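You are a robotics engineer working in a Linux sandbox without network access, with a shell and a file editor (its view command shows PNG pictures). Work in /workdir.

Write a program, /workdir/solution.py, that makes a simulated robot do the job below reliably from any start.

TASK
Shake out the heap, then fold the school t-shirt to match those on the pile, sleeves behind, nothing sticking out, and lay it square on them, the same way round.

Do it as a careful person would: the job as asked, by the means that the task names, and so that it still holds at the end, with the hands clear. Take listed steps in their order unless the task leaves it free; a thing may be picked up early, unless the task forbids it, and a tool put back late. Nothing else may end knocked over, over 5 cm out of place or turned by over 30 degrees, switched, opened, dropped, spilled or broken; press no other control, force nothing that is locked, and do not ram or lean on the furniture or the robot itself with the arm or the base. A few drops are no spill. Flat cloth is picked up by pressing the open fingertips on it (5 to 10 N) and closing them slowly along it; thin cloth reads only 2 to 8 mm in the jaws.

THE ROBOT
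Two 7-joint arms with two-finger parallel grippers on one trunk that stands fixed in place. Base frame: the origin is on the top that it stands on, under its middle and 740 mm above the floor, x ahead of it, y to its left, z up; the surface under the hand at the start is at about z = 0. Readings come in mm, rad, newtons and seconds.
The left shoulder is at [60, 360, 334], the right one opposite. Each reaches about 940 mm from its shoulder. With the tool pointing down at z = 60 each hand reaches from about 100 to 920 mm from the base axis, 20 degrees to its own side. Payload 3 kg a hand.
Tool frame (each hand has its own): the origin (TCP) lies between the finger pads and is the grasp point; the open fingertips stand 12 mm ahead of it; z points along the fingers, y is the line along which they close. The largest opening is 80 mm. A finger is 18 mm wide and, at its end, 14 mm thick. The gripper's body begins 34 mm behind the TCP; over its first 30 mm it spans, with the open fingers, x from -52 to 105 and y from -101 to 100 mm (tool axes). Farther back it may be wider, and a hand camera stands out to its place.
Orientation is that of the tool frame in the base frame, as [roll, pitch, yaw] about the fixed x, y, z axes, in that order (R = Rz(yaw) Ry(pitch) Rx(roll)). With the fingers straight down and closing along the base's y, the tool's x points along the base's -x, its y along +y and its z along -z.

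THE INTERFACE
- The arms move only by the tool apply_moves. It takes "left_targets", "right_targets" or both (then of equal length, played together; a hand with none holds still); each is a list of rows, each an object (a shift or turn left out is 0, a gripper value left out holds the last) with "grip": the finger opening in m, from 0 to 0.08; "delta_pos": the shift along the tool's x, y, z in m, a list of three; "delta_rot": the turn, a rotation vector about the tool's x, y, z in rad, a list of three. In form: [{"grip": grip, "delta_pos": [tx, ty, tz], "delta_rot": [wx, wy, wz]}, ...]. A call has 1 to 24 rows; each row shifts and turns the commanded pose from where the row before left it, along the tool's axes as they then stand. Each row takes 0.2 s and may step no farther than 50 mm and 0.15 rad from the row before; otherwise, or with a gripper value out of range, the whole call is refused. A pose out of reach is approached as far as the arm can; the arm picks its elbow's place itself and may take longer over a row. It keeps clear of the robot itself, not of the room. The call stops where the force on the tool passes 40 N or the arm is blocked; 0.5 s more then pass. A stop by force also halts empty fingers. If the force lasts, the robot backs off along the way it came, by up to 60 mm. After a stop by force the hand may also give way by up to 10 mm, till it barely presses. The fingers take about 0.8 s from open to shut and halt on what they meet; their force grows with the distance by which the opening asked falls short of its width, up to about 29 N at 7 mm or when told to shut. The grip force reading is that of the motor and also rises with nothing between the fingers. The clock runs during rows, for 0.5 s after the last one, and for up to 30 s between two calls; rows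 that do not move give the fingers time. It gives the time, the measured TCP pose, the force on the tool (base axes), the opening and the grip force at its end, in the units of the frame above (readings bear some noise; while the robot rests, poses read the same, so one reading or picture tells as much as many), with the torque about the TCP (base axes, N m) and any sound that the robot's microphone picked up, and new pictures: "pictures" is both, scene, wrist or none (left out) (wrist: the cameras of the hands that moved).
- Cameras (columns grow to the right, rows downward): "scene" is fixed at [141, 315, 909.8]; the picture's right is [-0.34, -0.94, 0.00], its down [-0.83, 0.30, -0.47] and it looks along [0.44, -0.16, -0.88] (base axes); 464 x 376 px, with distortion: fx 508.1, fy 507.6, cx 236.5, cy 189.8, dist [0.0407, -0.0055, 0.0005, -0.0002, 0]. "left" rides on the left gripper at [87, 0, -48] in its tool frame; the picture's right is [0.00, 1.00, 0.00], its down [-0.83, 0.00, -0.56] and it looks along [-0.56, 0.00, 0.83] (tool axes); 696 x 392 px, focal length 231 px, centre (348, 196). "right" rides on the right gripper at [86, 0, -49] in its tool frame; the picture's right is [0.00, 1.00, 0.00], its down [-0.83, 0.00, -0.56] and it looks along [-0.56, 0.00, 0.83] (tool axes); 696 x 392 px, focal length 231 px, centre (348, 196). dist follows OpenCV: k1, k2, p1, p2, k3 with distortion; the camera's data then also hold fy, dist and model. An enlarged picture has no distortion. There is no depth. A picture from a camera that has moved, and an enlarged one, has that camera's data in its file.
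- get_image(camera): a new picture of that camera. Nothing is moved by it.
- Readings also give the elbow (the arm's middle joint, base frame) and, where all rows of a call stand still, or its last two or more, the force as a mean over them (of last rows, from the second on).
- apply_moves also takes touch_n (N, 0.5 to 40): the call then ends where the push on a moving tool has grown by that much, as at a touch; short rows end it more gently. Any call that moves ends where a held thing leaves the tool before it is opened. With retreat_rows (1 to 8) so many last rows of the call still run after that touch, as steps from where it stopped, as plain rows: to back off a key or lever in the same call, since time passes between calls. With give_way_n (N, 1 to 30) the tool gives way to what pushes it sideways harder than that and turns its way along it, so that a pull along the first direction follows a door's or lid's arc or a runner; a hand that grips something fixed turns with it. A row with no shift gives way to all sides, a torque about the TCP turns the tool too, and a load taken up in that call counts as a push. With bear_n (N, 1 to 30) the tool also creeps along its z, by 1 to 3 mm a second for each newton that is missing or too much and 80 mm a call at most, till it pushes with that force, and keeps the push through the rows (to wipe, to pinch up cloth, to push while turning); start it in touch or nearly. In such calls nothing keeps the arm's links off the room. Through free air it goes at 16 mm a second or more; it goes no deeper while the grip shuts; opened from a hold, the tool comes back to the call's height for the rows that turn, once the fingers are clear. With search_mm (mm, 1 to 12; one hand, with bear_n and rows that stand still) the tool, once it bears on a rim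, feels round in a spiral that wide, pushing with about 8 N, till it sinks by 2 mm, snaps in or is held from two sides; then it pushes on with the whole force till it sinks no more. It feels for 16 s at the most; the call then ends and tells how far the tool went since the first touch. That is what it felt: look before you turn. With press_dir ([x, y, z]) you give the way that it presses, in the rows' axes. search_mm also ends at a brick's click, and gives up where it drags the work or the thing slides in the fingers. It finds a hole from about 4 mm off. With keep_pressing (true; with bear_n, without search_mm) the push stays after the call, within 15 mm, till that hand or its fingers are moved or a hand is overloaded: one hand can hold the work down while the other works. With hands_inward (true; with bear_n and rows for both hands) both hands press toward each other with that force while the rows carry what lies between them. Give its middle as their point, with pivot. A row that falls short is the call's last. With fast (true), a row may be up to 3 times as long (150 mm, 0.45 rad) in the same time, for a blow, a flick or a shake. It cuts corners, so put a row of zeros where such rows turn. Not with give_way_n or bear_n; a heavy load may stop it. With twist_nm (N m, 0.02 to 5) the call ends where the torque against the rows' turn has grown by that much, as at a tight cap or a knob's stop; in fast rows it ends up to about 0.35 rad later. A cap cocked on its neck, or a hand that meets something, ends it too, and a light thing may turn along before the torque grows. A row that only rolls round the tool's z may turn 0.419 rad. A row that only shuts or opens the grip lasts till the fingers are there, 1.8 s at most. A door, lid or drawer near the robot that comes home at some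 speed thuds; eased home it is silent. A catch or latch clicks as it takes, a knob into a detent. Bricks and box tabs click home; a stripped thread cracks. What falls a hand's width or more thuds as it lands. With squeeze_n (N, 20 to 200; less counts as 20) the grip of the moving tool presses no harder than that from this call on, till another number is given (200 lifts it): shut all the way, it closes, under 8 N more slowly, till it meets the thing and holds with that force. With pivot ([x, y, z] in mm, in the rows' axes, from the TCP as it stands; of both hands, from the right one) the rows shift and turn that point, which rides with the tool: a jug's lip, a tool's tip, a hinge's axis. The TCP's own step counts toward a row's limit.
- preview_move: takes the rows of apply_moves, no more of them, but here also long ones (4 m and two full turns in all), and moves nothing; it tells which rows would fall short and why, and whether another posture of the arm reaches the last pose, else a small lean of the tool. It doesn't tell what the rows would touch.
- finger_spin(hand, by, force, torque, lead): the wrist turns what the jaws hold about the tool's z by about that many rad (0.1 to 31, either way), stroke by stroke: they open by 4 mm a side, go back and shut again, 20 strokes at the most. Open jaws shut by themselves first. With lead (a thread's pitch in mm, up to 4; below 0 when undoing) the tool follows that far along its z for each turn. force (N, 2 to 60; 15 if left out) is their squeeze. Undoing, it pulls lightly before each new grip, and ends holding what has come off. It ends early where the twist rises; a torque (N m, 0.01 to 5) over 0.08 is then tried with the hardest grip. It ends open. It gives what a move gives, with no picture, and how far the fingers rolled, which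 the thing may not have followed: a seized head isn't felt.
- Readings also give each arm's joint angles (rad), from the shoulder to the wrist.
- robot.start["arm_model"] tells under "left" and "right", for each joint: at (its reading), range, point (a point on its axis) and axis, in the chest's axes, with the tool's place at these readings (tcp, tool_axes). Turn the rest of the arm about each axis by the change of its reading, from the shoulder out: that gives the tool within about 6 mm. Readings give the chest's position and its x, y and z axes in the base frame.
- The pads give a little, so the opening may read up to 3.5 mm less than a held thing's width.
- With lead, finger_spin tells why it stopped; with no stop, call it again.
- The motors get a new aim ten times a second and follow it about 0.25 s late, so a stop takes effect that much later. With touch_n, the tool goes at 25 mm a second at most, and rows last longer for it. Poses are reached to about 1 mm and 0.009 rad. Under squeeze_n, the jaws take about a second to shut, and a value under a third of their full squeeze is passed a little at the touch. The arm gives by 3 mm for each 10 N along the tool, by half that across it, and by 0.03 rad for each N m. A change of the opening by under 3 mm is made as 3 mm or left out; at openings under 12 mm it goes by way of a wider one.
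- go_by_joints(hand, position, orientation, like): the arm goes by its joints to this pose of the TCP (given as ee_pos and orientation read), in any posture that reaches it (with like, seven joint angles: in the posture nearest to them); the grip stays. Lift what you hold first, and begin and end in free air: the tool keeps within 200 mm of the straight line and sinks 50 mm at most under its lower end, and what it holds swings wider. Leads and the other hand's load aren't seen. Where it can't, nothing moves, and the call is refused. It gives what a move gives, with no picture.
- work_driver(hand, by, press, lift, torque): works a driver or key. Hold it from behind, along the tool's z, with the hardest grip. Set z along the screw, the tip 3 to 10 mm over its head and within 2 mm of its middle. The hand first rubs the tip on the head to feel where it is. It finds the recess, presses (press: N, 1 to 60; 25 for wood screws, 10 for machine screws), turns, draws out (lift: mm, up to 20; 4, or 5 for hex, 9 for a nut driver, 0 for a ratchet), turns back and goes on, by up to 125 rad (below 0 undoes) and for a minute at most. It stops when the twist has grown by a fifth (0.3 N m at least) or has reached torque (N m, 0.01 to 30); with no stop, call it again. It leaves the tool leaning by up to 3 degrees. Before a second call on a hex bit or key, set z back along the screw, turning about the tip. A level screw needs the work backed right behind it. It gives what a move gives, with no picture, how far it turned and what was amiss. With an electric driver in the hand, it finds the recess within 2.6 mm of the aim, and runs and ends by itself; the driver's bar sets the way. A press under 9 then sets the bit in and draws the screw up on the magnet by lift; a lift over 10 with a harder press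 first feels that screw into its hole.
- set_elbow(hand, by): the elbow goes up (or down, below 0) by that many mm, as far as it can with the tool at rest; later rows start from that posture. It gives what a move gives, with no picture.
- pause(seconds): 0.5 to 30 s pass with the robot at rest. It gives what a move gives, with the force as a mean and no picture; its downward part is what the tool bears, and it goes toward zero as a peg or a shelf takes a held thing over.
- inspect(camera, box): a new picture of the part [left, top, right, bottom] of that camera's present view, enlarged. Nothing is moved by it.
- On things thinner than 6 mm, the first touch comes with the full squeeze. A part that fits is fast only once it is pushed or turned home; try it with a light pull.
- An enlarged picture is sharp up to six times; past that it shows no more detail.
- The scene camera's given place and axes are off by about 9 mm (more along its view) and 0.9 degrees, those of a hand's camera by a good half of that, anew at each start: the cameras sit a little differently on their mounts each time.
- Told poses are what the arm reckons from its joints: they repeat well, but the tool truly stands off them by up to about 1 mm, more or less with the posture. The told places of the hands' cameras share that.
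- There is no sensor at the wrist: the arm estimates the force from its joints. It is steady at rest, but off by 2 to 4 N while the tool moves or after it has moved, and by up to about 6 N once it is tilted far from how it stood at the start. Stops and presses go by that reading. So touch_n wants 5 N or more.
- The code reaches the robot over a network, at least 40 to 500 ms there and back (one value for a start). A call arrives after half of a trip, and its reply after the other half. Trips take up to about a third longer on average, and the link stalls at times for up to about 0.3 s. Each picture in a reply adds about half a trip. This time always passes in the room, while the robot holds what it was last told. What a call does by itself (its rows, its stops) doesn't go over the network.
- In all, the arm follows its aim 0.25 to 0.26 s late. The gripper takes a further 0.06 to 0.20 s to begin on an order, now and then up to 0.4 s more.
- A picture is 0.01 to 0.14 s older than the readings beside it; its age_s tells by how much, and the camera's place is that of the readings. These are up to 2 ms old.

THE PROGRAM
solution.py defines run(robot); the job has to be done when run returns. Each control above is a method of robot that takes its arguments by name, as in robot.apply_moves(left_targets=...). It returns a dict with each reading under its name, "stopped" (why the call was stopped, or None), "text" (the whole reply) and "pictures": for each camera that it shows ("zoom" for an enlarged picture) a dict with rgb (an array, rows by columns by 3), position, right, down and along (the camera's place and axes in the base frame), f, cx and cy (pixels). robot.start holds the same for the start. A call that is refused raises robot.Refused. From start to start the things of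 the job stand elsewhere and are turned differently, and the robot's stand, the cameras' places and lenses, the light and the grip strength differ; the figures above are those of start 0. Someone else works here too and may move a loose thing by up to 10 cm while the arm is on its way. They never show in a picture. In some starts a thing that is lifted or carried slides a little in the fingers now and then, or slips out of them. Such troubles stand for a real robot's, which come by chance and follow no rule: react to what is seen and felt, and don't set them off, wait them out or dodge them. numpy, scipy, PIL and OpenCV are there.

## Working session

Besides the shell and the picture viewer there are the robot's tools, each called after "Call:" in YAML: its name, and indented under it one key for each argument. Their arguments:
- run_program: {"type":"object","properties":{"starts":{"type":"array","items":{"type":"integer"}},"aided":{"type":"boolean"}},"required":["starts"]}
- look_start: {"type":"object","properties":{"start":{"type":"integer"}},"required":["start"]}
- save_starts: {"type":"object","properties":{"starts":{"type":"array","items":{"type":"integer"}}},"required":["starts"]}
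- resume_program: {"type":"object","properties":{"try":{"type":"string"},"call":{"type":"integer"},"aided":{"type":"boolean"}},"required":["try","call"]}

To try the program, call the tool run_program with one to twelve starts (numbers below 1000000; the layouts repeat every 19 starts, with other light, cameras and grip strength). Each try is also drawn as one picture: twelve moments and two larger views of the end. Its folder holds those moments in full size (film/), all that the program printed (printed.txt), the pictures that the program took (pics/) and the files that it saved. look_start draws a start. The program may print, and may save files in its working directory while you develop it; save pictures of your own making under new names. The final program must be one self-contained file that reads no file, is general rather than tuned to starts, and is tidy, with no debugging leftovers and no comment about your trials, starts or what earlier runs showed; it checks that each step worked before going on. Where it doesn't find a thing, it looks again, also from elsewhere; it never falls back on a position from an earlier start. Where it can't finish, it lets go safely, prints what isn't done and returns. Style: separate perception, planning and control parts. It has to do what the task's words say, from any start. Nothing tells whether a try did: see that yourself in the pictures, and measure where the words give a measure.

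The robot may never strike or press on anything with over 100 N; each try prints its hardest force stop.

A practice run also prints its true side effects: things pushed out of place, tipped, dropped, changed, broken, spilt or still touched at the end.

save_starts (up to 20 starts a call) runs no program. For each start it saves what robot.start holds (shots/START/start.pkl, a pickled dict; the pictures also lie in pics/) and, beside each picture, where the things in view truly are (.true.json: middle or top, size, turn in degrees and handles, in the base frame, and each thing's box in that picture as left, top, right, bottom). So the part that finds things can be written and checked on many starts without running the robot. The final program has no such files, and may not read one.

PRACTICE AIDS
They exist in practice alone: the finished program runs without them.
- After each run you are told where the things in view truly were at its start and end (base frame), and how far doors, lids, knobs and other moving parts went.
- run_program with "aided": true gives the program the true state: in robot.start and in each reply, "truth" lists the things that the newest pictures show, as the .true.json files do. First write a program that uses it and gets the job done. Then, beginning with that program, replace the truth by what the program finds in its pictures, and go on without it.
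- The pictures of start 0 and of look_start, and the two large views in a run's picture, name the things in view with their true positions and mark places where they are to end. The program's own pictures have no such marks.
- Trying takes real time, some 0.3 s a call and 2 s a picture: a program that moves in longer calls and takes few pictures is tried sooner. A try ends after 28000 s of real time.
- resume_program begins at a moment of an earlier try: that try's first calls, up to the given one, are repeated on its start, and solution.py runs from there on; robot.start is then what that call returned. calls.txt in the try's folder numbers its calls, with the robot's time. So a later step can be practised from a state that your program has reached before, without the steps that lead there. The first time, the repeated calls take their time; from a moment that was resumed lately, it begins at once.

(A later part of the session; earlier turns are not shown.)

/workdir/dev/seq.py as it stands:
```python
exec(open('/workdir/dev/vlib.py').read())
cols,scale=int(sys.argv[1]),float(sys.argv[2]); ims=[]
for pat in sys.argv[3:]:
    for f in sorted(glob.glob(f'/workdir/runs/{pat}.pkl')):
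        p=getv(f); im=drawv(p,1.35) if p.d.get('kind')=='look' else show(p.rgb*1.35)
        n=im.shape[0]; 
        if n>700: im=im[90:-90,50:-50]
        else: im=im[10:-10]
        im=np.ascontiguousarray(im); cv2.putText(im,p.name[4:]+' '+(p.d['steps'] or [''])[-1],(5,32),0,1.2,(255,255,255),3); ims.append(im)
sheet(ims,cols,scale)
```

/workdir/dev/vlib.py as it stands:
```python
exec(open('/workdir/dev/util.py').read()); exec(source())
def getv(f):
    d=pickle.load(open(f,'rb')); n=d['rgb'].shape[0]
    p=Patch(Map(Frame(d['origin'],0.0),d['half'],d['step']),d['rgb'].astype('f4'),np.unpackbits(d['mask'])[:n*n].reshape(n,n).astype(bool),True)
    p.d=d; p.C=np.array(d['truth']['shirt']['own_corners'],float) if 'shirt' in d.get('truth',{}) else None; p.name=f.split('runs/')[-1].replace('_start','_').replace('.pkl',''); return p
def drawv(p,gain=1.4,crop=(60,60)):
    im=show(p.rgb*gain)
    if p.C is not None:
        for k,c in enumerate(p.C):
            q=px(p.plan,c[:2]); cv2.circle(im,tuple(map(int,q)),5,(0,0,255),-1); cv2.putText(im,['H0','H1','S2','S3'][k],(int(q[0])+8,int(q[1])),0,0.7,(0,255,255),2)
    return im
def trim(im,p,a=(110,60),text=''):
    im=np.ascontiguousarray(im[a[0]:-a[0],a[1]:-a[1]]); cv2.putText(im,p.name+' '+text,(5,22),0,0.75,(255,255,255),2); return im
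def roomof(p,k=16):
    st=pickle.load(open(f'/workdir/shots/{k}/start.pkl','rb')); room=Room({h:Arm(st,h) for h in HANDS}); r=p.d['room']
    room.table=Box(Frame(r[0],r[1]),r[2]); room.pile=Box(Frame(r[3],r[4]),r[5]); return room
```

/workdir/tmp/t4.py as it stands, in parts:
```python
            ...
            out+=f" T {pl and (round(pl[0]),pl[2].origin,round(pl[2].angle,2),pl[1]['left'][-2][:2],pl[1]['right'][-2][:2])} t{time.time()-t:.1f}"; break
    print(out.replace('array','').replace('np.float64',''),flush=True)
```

View /workdir/tmp/m.png

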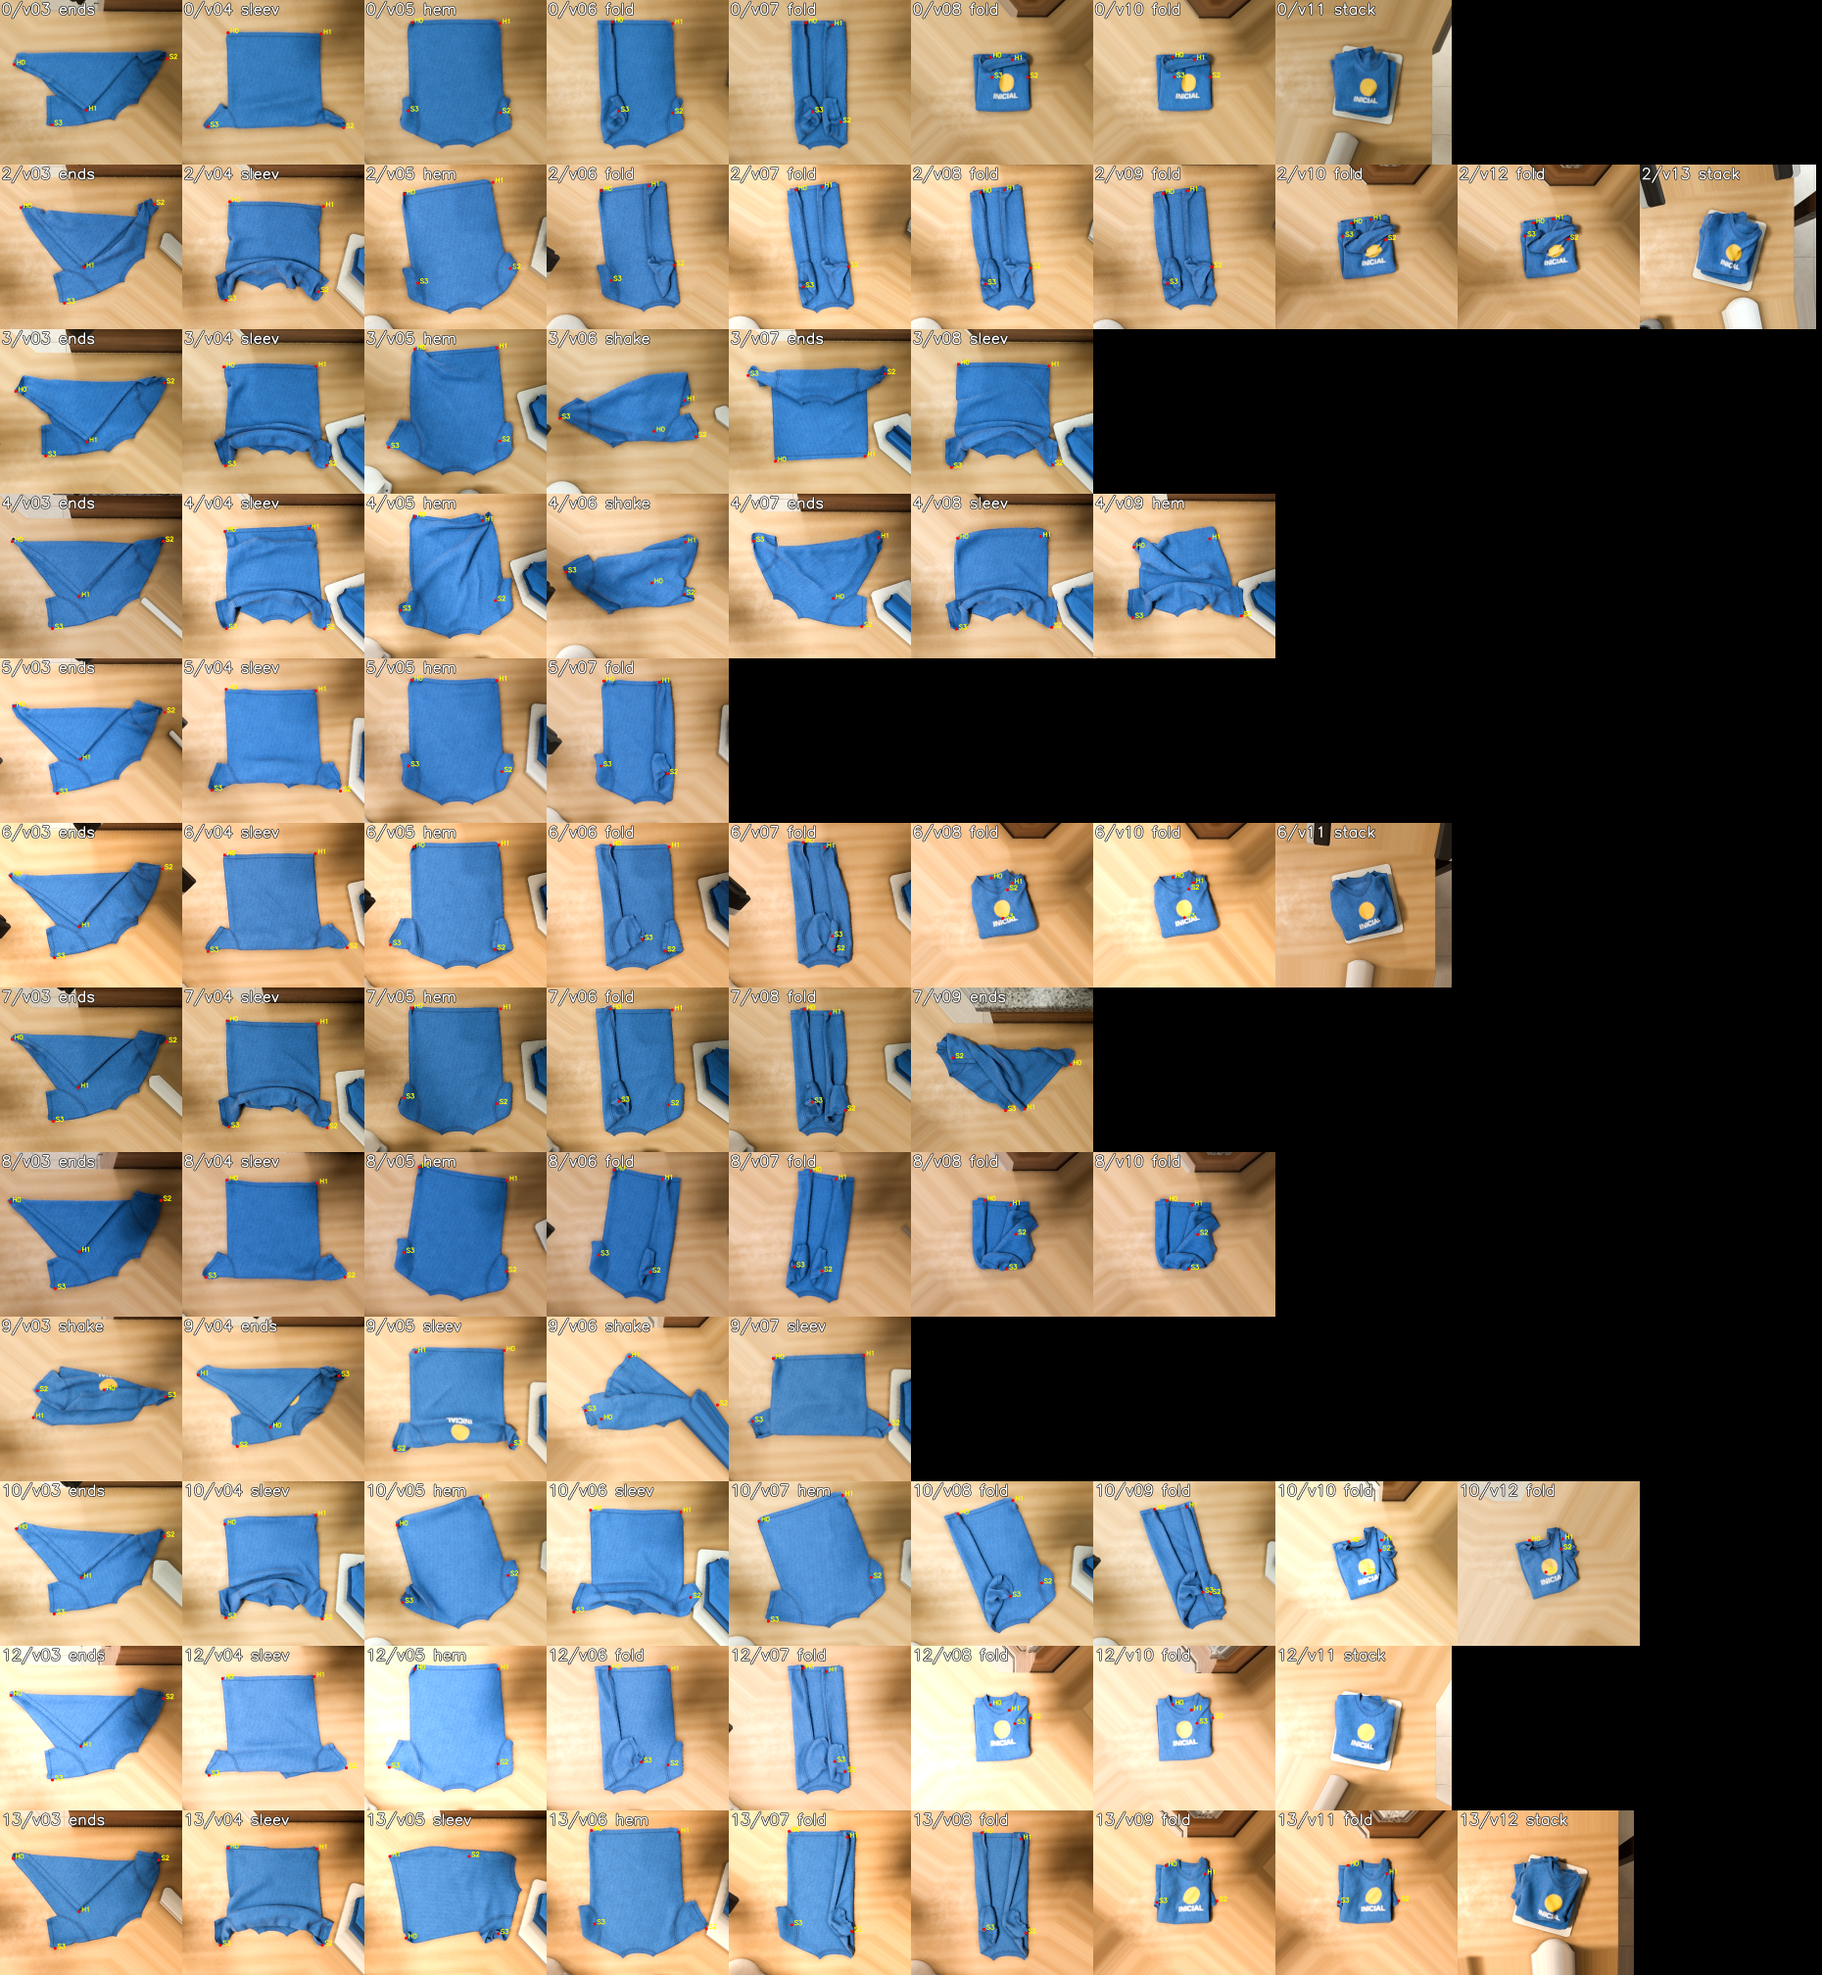

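```bash
cd /workdir; python3 dev/seq.py 5 0.6 '040_start0/v0[5-8]' '040_start0/v11' '040_start6/v0[5-8]' '040_start6/v11' '040_start12/v0[5-8]' '040_start12/v11' '040_start13/v0[6-9]' '040_start13/v12' '040_start2/v0[5-7]' '040_start2/v1[03]'
```

```text
(no output)
```

View /workdir/tmp/m.png

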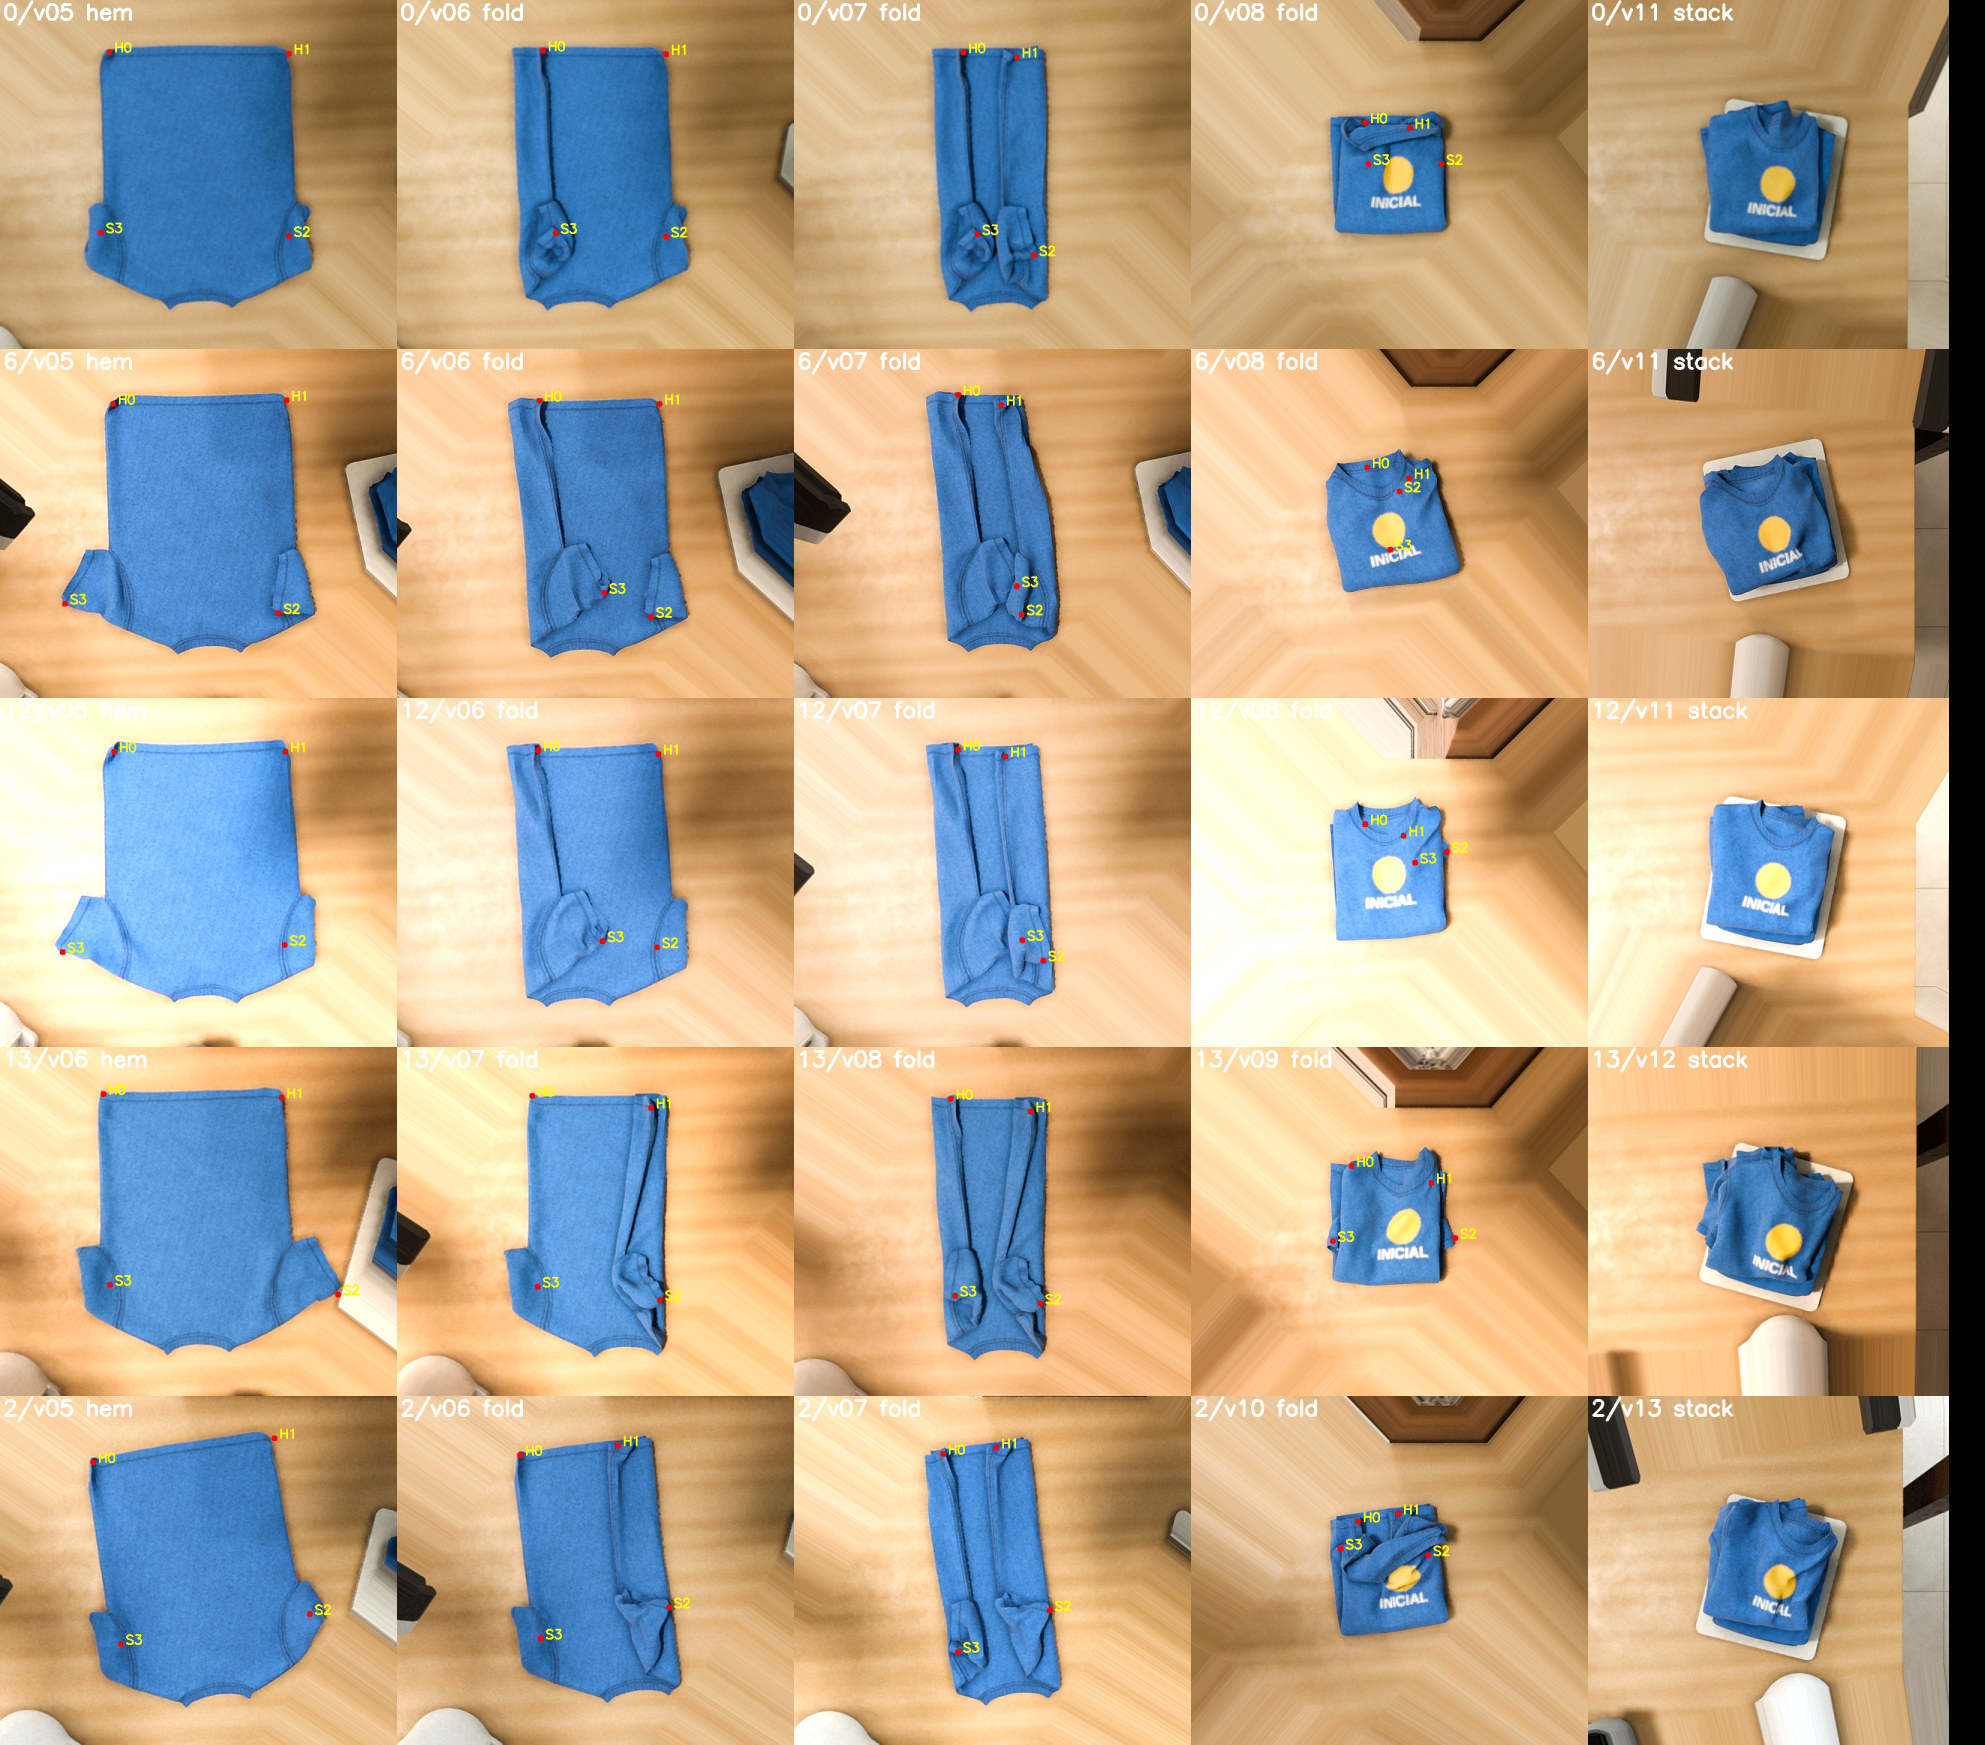

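View /workdir/runs/040_start12/film.png

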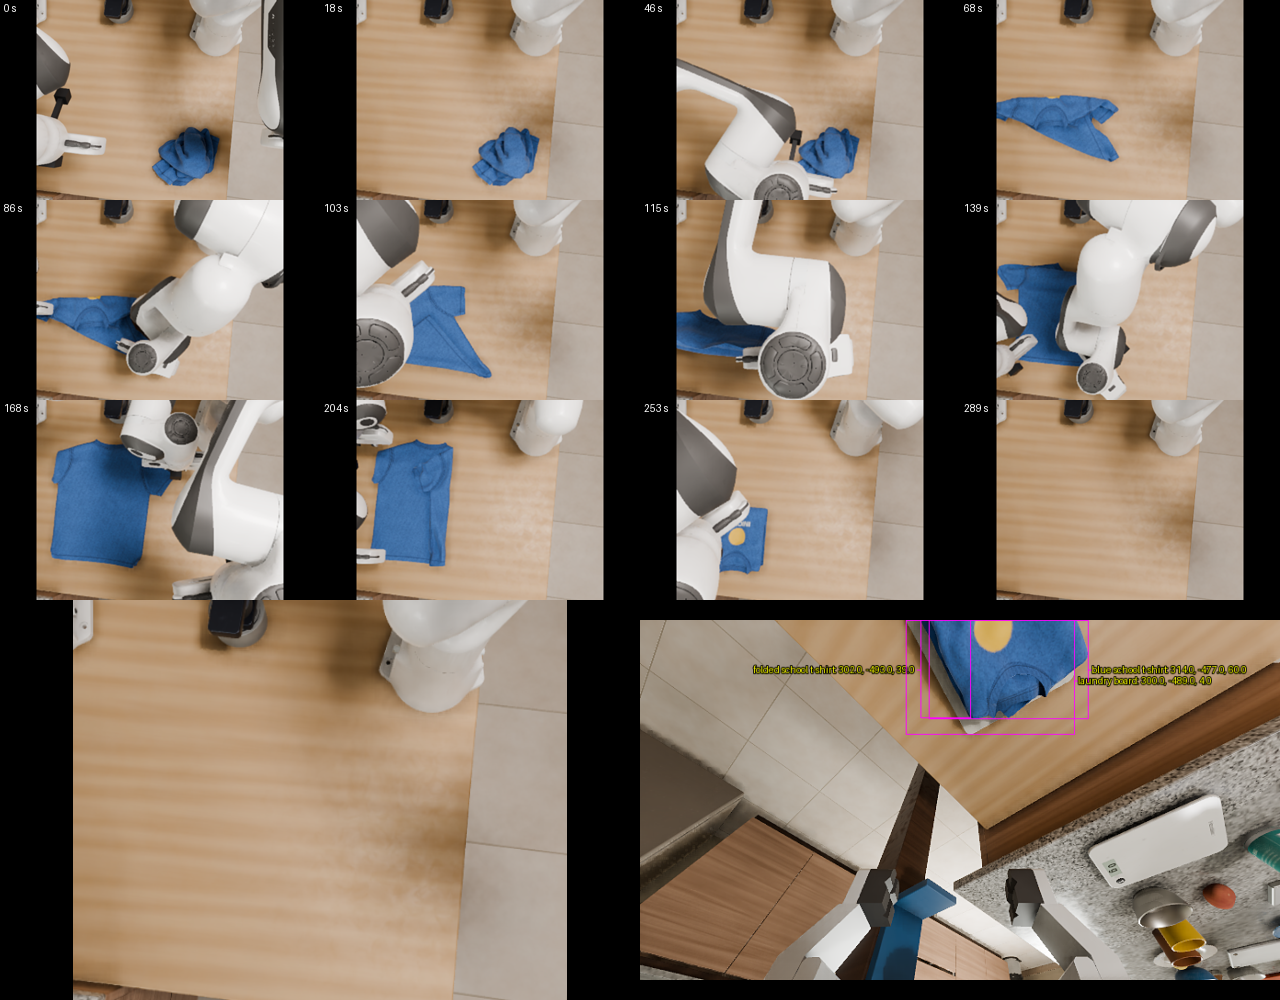

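```bash
cd /workdir; for k in 0 6 12 13 2; do echo == $k; awk '/LOOK v05/,0' runs/040_start$k/log.txt | grep -v "shirt \[\[" | grep "bear_n\|realign\|plan_half\|PACKET\|plan_tow\|PRINT\|SHIRT\|LOOK" | cut -c1-230 | sed 's/np.float64//g; s/array//g' ; done
```

```text
== 0
LOOK v05 look(6,) call 72 t=167 after ['hem'] area 136510
   SHIRT hem [589.3   2.1] 0.02 w 317 L 435 face -1 flat True corners [11, 14] neck 1 sleeves [-354.5  189.4] [-372.9 -182.8]
   plan_half_fold 0.2s (10, {'left': ([198.9,  65.5,  18. ,  -1.5,   0. ]), 'right': ([202.4, -90.4,  18. ,   1.6,   0. ])})
   realign 0.0s (([589.9,   3.5]), (0.03), 436, ([155.7, 158. , 157.4, 157.7, 158.1, 158.5, 181.5, 185.3, 194.5, 166.4]), ([152.7, 158.4, 158. , 157.6, 158.2, 158.2, 159.6, 175.9, 179.5, 178.9]))
#76 apply ['bear_n'] t=184/805 l:[560 138  15] F[-1  2  8] w2.2 q r:[238 162  16] F[-1  1  6] w2.6 q 
LOOK v06 look(8,) call 82 t=195 after ['fold'] area 108608
   realign 0.0s (([588.7,   4.7]), (0.04), 434, ([95.5, 95.1, 96.6, 97.9, 97.6, 97.2, 95.5, 95.9, 99.8, 96.2]), ([153.7, 159.3, 157.9, 158.3, 158.8, 158.3, 159.2, 175.7, 179.6, 177.6]))
#88 apply ['bear_n'] t=222/904 l:[ 230 -165   15] F[-1 -3  5] w4.2 q r:[ 561 -130   15] F[-2 -3  8] w2.9 q[ 2.4 -1.2 -2.   2.1 -1.4  1.  -1.9] 
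LOOK v07 look(8,) call 97 t=242 after ['fold'] area 76510
   realign 0.0s (([589.8,   8.2]), (0.02), 435, ([92.7, 91.9, 91.8, 92.8, 91.7, 90.6, 88.5, 86.5, 88.5, 84.7]), ([90.5, 92.2, 93.2, 92.4, 90.5, 88.5, 87.6, 88.7, 87.7, 87.6]))
   plan_half_fold 0.2s (10, {'left': ([199. ,  66.4,  18. ,  -1.5,   0. ]), 'right': ([202.3, -72.4,  18. ,   1.6,   0. ])})
#100 apply ['bear_n'] t=253/1000 l:[199  66  17] F[-2 -1  6] w0.0 q r:[203 -72  17] F[-2  0  5] w3.2 q 
#105 apply ['bear_n'] t=263/1075 l:[208  66  18] F[0 1 5] w3.2 q 
LOOK v08 look(8,) call 111 t=278 after ['fold'] area 36426
   PACKET [489.3   4.8] 2.9 [197.4 187.2] excess 2 disc [ -1.7 -14.8] fill 0.99 ['length']
LOOK v09 look_at_pile(45.0,) call 114 t=284 after ['fold'] area 36559
   PACKET [ 313.1 -459.5] -8.5 [213.7 177.5] excess 4 disc [-13.3   1.5] fill 0.96 []
LOOK v10 look(18,) call 117 t=290 after ['fold'] area 35015
   PACKET [488.7   4.3] 2.8 [193.8 183.3] excess 1 disc [ -2.4 -14.4] fill 0.99 ['length']
   plan_tow 0.1s (10, ['right'])
#120 apply ['bear_n'] t=298/1223 r:[446 -60  22] F[ 0 -3  7] w5.8 q 
LOOK v11 look_at_pile(62.0,) call 126 t=310 after ['stack'] area 42788
   PACKET [ 322.3 -444.8] 0.1 [231.3 210.9] excess 7 disc [-15.8 -15.1] fill 0.88 ['width', 'not square']
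PRINT Not done: width, not square
== 6
LOOK v05 look(6,) call 73 t=153 after ['hem'] area 134567
   SHIRT hem [574.1  -2.6] 0.03 w 309 L 427 face -1 flat True corners [13, 14] neck -9 sleeves [-335.8  232.3] [-367.5 -183.5]
   plan_half_fold 0.2s (10, {'left': ([191.3,  56.3,  18. ,  -1.5,   0. ]), 'right': ([195.2, -99.7,  18. ,   1.6,   0. ])})
   realign 0.0s (([572.5,  -0.6]), (0.04), 426, ([152.4, 154.1, 153.9, 154.5, 155.1, 154.9, 201.4, 226.5, 230.8, 146.1]), ([147.1, 152.9, 154.6, 154.9, 154.7, 154.6, 156.5, 170.2, 176.5, 167.5]))
#77 apply ['bear_n'] t=169/760 l:[540 130  15] F[0 2 8] w2.5 q r:[241 198  15] F[0 0 8] w3.2 q 
LOOK v06 look(8,) call 83 t=179 after ['fold'] area 101471
   realign 0.0s (([571.9,   1. ]), (0.05), 425, ([100. ,  95.5,  93.8,  89.5,  86.7,  84.4,  82.9,  83.4,  83.1,  82.1]), ([147.6, 154. , 155.2, 154.6, 154.8, 153.9, 156. , 169.9, 175.8, 164.4]))
#89 apply ['bear_n'] t=202/855 l:[ 221 -169   17] F[-1 -3  5] w3.6 q r:[ 551 -127   15] F[ 0 -2  5] w2.9 q[ 2.4 -1.2 -2.   2.1 -1.5  1.  -1.9] 
LOOK v07 look(8,) call 101 t=232 after ['fold'] area 73537
   realign 0.0s (([573.1,  21. ]), (0.15), 433, ([ 79.2,  79.7,  82.5,  82.8,  84.8,  86.9,  90.5,  94.5,  97.6, 100.6]), ([78. , 80. , 80.7, 85.1, 92.9, 95.3, 94.5, 91.6, 89.3, 84.2]))
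   plan_half_fold 0.2s (10, {'left': ([177.8,  48.9,  18. ,  -1.4,   0. ]), 'right': ([ 200.6, -103.2,   18. ,    1.7,    0. ])})
#104 apply ['bear_n'] t=242/953 l:[177  48  17] F[-2 -2  6] w2.5 q r:[ 201 -103   17] F[-2  1  5] w5.8 q 
LOOK v08 look(8,) call 110 t=254 after ['fold'] area 39532
   PACKET [484.3  13.6] 12.8 [218.7 193.3] excess 4 disc [-13.5   1.3] fill 0.94 []
LOOK v09 look_at_pile(45.0,) call 113 t=258 after ['fold'] area 35487
   PACKET [ 351.5 -395.8] 13.3 [210.4 174.7] excess 4 disc [-13.4   1.3] fill 0.97 []
LOOK v10 look(18,) call 116 t=262 after ['fold'] area 37885
   PACKET [483.7  12.9] 13.0 [213.7 189.4] excess 3 disc [-13.3   1.2] fill 0.94 []
   plan_tow 0.1s (18, ['right'])
#119 apply ['bear_n'] t=270/1090 r:[443 -63  22] F[ 1 -2  7] w4.0 q 
LOOK v11 look_at_pile(62.0,) call 125 t=280 after ['stack'] area 39904
   PACKET [ 347.1 -378. ] 14.9 [206.4 209. ] excess 3 disc [-21.7  -7.5] fill 0.92 ['width']
PRINT Not done: width
== 12
LOOK v05 look(6,) call 81 t=160 after ['hem'] area 139865
   SHIRT hem [557.    1.5] 0.03 w 315 L 432 face -1 flat True corners [13, 14] neck -1 sleeves [-330.4  243.6] [-370.7 -183.9]
   plan_half_fold 0.1s (2, {'left': ([169.5,  58.2,  18. ,  -1.5,   0. ]), 'right': ([173.8, -97.7,  18. ,   1.6,  -0.1])})
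   realign 0.0s (([554.7,   4.4]), (0.05), 431, ([152.7, 155.6, 155.8, 157.8, 159.6, 161. , 212.9, 238.9, 223.6, 149.1]), ([154.2, 155.1, 156. , 158.1, 159.6, 159.8, 179.4, 181.3, 181.2, 175.7]))
#85 apply ['bear_n'] t=175/803 l:[524 135  15] F[1 2 6] w2.4 q r:[227 212  15] F[1 2 7] w2.4 q 
LOOK v06 look(8,) call 91 t=186 after ['fold'] area 106500
   realign 0.0s (([553.6,   9.9]), (0.09), 432, ([94.1, 90.2, 90.2, 92. , 93.5, 94.6, 93.9, 96.2, 98.7, 98.9]), ([155.7, 157.5, 157.3, 157.9, 157.8, 156.8, 157.3, 175.5, 173. , 169.3]))
#96 apply ['bear_n'] t=208/897 l:[ 198 -170   15] F[ 0 -2  6] w4.0 q r:[ 541 -127   14] F[ 1 -3  6] w2.8 q 
LOOK v07 look(8,) call 104 t=228 after ['fold'] area 77133
   realign 0.0s (([556.1,   5.9]), (0.06), 432, ([96.1, 91.6, 89.9, 91.1, 90.8, 90.9, 89.2, 89.8, 91.3, 90.5]), ([88.6, 89.5, 90.3, 91.2, 90.9, 91.1, 90.1, 90.4, 90. , 90.7]))
   plan_half_fold 0.2s (1, {'left': ([165.9,  58.4,  18. ,  -1.5,   0. ]), 'right': ([174.7, -92.1,  18. ,   1.6,  -0.1])})
#107 apply ['bear_n'] t=238/991 l:[167  58  17] F[-1  0  5] w3.2 q r:[175 -92  17] F[0 0 6] w4.8 q 
LOOK v08 look(8,) call 113 t=253 after ['fold'] area 39831
   PACKET [477.3   1. ] 3.0 [221.7 183.8] excess 8 disc [-5.1 -0.1] fill 0.98 []
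LOOK v09 look_at_pile(45.0,) call 117 t=264 after ['fold'] area 36661
   PACKET [ 300.5 -490.5] -9.4 [214.2 177.6] excess 4 disc [-13.5   1.4] fill 0.96 []
LOOK v10 look(18,) call 120 t=267 after ['fold'] area 38302
   PACKET [476.    0.9] 3.1 [217.5 180.2] excess 8 disc [-5.6  0. ] fill 0.98 []
   plan_tow 0.1s (6, ['right'])
#123 apply ['bear_n'] t=275/1168 r:[422 -63  20] F[ 0 -3  8] w5.2 q 
LOOK v11 look_at_pile(62.0,) call 130 t=286 after ['stack'] area 41441
   PACKET [ 309.6 -479.4] -4.8 [226.7 200.4] excess 5 disc [-12.3 -10. ] fill 0.91 []
PRINT Done: the shirt lies folded on the pile.
== 13
LOOK v05 look(6,) call 73 t=152 after ['sleeves'] area 119022
   SHIRT hem [390.2 194.7] 1.76 w 310 L 417 face -1 flat False corners [12, 3] neck -7 sleeves [-332.2  204. ] [-375.   -92.6]
#77 apply ['bear_n'] t=163/726 l:[274 145  15] F[-1  2  1] w4.0 q r:[524 198  15] F[1 3 5] w3.0 q 
LOOK v06 look(6,) call 86 t=183 after ['hem'] area 139991
   SHIRT hem [569.2  49.6] 0.03 w 311 L 435 face -1 flat True corners [6, 9] neck 2 sleeves [-354.3  185.7] [-333.2 -236.7]
   plan_half_fold 0.2s (-6, {'left': ([178.2, 111.4,  18. ,  -1.5,  -0.1]), 'right': ([183.2, -44.6,  18. ,   1.6,  -0.1])})
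   realign 0.0s (([568.3,  49.6]), (0.03), 434, ([153.7, 156. , 155.3, 154.8, 156.2, 157.4, 197.8, 192.2, 188. , 156.9]), ([151.6, 154.9, 155.4, 155.6, 156. , 157.7, 204.4, 225.1, 232.4, 160.8]))
#90 apply ['bear_n'] t=197/889 l:[549 -81  15] F[-2 -2  6] w3.2 q r:[ 250 -134   16] F[ 1 -3  3] w0.0 q 
#95 apply ['bear_n'] t=204/955 r:[ 244 -130   15] F[ 2 -1  3] w4.2 q 
LOOK v07 look(8,) call 103 t=221 after ['fold'] area 96933
   realign 0.0s (([566.7,  45.4]), (0.02), 432, ([153.1, 156.7, 155.3, 155. , 155.6, 156.2, 196.6, 190.5, 185.6, 153.3]), ([76.8, 74.4, 71.8, 71.2, 68.6, 66.9, 65.3, 65.6, 65.1, 66.4]))
#107 apply ['bear_n'] t=233/1050 l:[546 175  15] F[-1  2  8] w2.5 q r:[221 200  16] F[-2  0  7] w4.0 q 
LOOK v08 look(8,) call 113 t=242 after ['fold'] area 73454
   realign 0.0s (([566.8,  64.9]), (0.02), 431, ([94.8, 93.2, 90.4, 90.3, 90. , 86.2, 82.2, 81.8, 83.4, 80.4]), ([94.5, 92.6, 90.6, 89.8, 87. , 84.1, 82.4, 83.2, 83.8, 82.6]))
   plan_half_fold 0.2s (-12, {'left': ([180.4, 121.1,  18. ,  -1.5,  -0.1]), 'right': ([183.3, -11. ,  18. ,   1.8,  -0.1])})
#116 apply ['bear_n'] t=252/1118 l:[180 122  18] F[-2  0  6] w1.7 q r:[183  -9  18] F[-2 -3  5] w5.9 q 
LOOK v09 look(8,) call 124 t=270 after ['fold'] area 39025
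   PACKET [477.4  61.8] 1.7 [213.5 192.9] excess 10 disc [-13.1 -24.3] fill 0.95 ['print off centre']
LOOK v10 look_at_pile(45.0,) call 127 t=274 after ['fold'] area 36102
   PACKET [ 299.  -345.5] -14.4 [211.9 176.6] excess 4 disc [-13.7   1.8] fill 0.96 []
LOOK v11 look(18,) call 130 t=278 after ['fold'] area 37577
   PACKET [476.4  60.8] 1.5 [209.  189.6] excess 10 disc [-13.2 -23.2] fill 0.95 ['print off centre']
   plan_tow 0.1s (2, ['right'])
#133 apply ['bear_n'] t=286/1235 r:[423  -6  23] F[ 0 -7  6] w2.1 q 
LOOK v12 look_at_pile(62.0,) call 139 t=295 after ['stack'] area 43238
PRINT Not done: not folded
== 2
LOOK v05 look(6,) call 76 t=157 after ['hem'] area 135872
   SHIRT hem [577.1 112.1] 0.16 w 314 L 435 face -1 flat True corners [12, 12] neck 1 sleeves [-355.8  181.9] [-315.  -199.6]
   plan_half_fold 0.4s (-10, {'left': ([181. , 125.7,  18. ,  -1.4,  -0.1]), 'right': ([205.8, -28.3,  18. ,   1.7,  -0.1])})
   realign 0.0s (([577.5, 112.4]), (0.16), 435, ([150.2, 156.4, 156.4, 157.2, 157.7, 158.1, 190.2, 185.4, 185.3, 159.1]), ([154.6, 155.4, 156.6, 156.5, 157.4, 159.1, 178.4, 195.5, 187.5, 155.2]))
#80 apply ['bear_n'] t=171/763 l:[570 -24  15] F[-2 -3  6] w3.0 q r:[ 302 -107   16] F[3 0 6] w2.9 q 
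LOOK v06 look(8,) call 87 t=182 after ['fold'] area 98459
   realign 0.0s (([578.9,  98.4]), (0.12), 430, ([151.4, 157.3, 156.9, 157.1, 157.3, 156.5, 188.5, 182.5, 180.9, 152.2]), ([76.1, 75.3, 74.7, 72.9, 73.1, 73.9, 75.2, 75.9, 76.7, 77.2]))
#91 apply ['bear_n'] t=194/841 l:[541 225  15] F[-2  1  8] w2.6 q r:[217 213  16] F[-1  4  8] w4.3 q 
LOOK v07 look(8,) call 97 t=202 after ['fold'] area 74364
   realign 0.0s (([577.5, 119.2]), (0.14), 432, ([82.8, 83.8, 89.5, 90.2, 89.7, 88.9, 86.2, 86.3, 89.8, 88. ]), ([91.9, 91. , 90.2, 88.3, 88. , 87.6, 87.9, 88.2, 88.6, 88. ]))
   plan_half_fold 0.4s (-23, {'left': ([185.3, 136.5,  18. ,  -1.4,   0. ]), 'right': ([206. ,  -7.8,  18. ,   1.7,  -0.1])})
#100 apply ['bear_n'] t=211/924 l:[184 136  18] F[-1 -1 10] w0.8 q r:[206  -7  17] F[-3  1  6] w3.8 q 
#105 apply ['bear_n'] t=219/987 l:[194 138  19] F[ 2 -2  3] w0.2 q 
PRINT Looking again: no cloth between the fingers
LOOK v08 look(8,) call 113 t=230 after ['fold'] area 71752
   realign 0.0s (([576.3, 118.7]), (0.13), 423, ([83.3, 84.7, 89.8, 91.7, 91.6, 89.6, 83.8, 86.5, 88.6, 86. ]), ([91.2, 90.7, 90. , 88.9, 88.6, 88.3, 88.3, 88.2, 86.9, 85.2]))
   plan_half_fold 0.4s (-24, {'left': ([193.3, 139. ,  18. ,  -1.4,   0. ]), 'right': ([212.1,  -1.4,  18. ,   1.9,  -0.1])})
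#116 apply ['bear_n'] t=240/1065 l:[193 140  19] F[ 1 -4  3] w0.0 q r:[212   0  16] F[-4 -1  5] w4.5 q 
#121 apply ['bear_n'] t=247/1116 l:[201 141  19] F[-2 -2  5] w0.6 q 
PRINT Looking again: no cloth between the fingers
LOOK v09 look(8,) call 129 t=262 after ['fold'] area 70084
   realign 0.0s (([577.7, 117.4]), (0.12), 407, ([84.7, 85.4, 90.8, 92. , 92.3, 90.3, 83.9, 86.9, 86.1, 77.7]), ([90.7, 90.5, 90.1, 89.3, 88.7, 88.4, 87.7, 87. , 87.3, 89. ]))
   plan_half_fold 0.4s (-26, {'left': ([211.5, 144.2,  18. ,  -1.5,  -0.1]), 'right': ([228. ,   1.3,  18. ,   1.7,  -0.1])})
#132 apply ['bear_n'] t=273/1213 l:[210 145  18] F[-1 -4  5] w0.0 q r:[228   2  16] F[-4  1  6] w7.4 q 
#137 apply ['bear_n'] t=280/1250 l:[211 145  20] F[ 0 -3  3] w2.1 q stopped in row 7 (left hand): the arm was blocked (arm near the other arm); the commanded pose is now the measured one
PRINT Looking again: a hand fell short of its way
LOOK v10 look(8,) call 146 t=297 after ['fold'] area 36497
   PACKET [450.  105.4] 3.2 [205.9 186.7] excess 8 disc [-15.4 -24. ] fill 0.95 ['print off centre']
LOOK v11 look_at_pile(45.0,) call 149 t=301 after ['fold'] area 36137
   PACKET [ 313.5 -306.8] -12.9 [212.9 176.2] excess 4 disc [-13.2   1.6] fill 0.96 []
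LOOK v12 look(18,) call 152 t=304 after ['fold'] area 35134
   PACKET [449.5 104.8] 3.1 [202.3 183.5] excess 8 disc [-15.1 -23.6] fill 0.95 ['length', 'print off centre']
   plan_tow 0.1s (3, ['left'])
#156 apply ['bear_n'] t=318/1349 l:[402  40  23] F[ 0 -6  7] w6.2 q 
LOOK v13 look_at_pile(62.0,) call 163 t=336 after ['stack'] area 41932
   PACKET [ 327.2 -298.3] -11.8 [231.5 196. ] excess 11 disc [-16.1 -25.7] fill 0.92 ['print off centre']
PRINT Not done: print off centre
```

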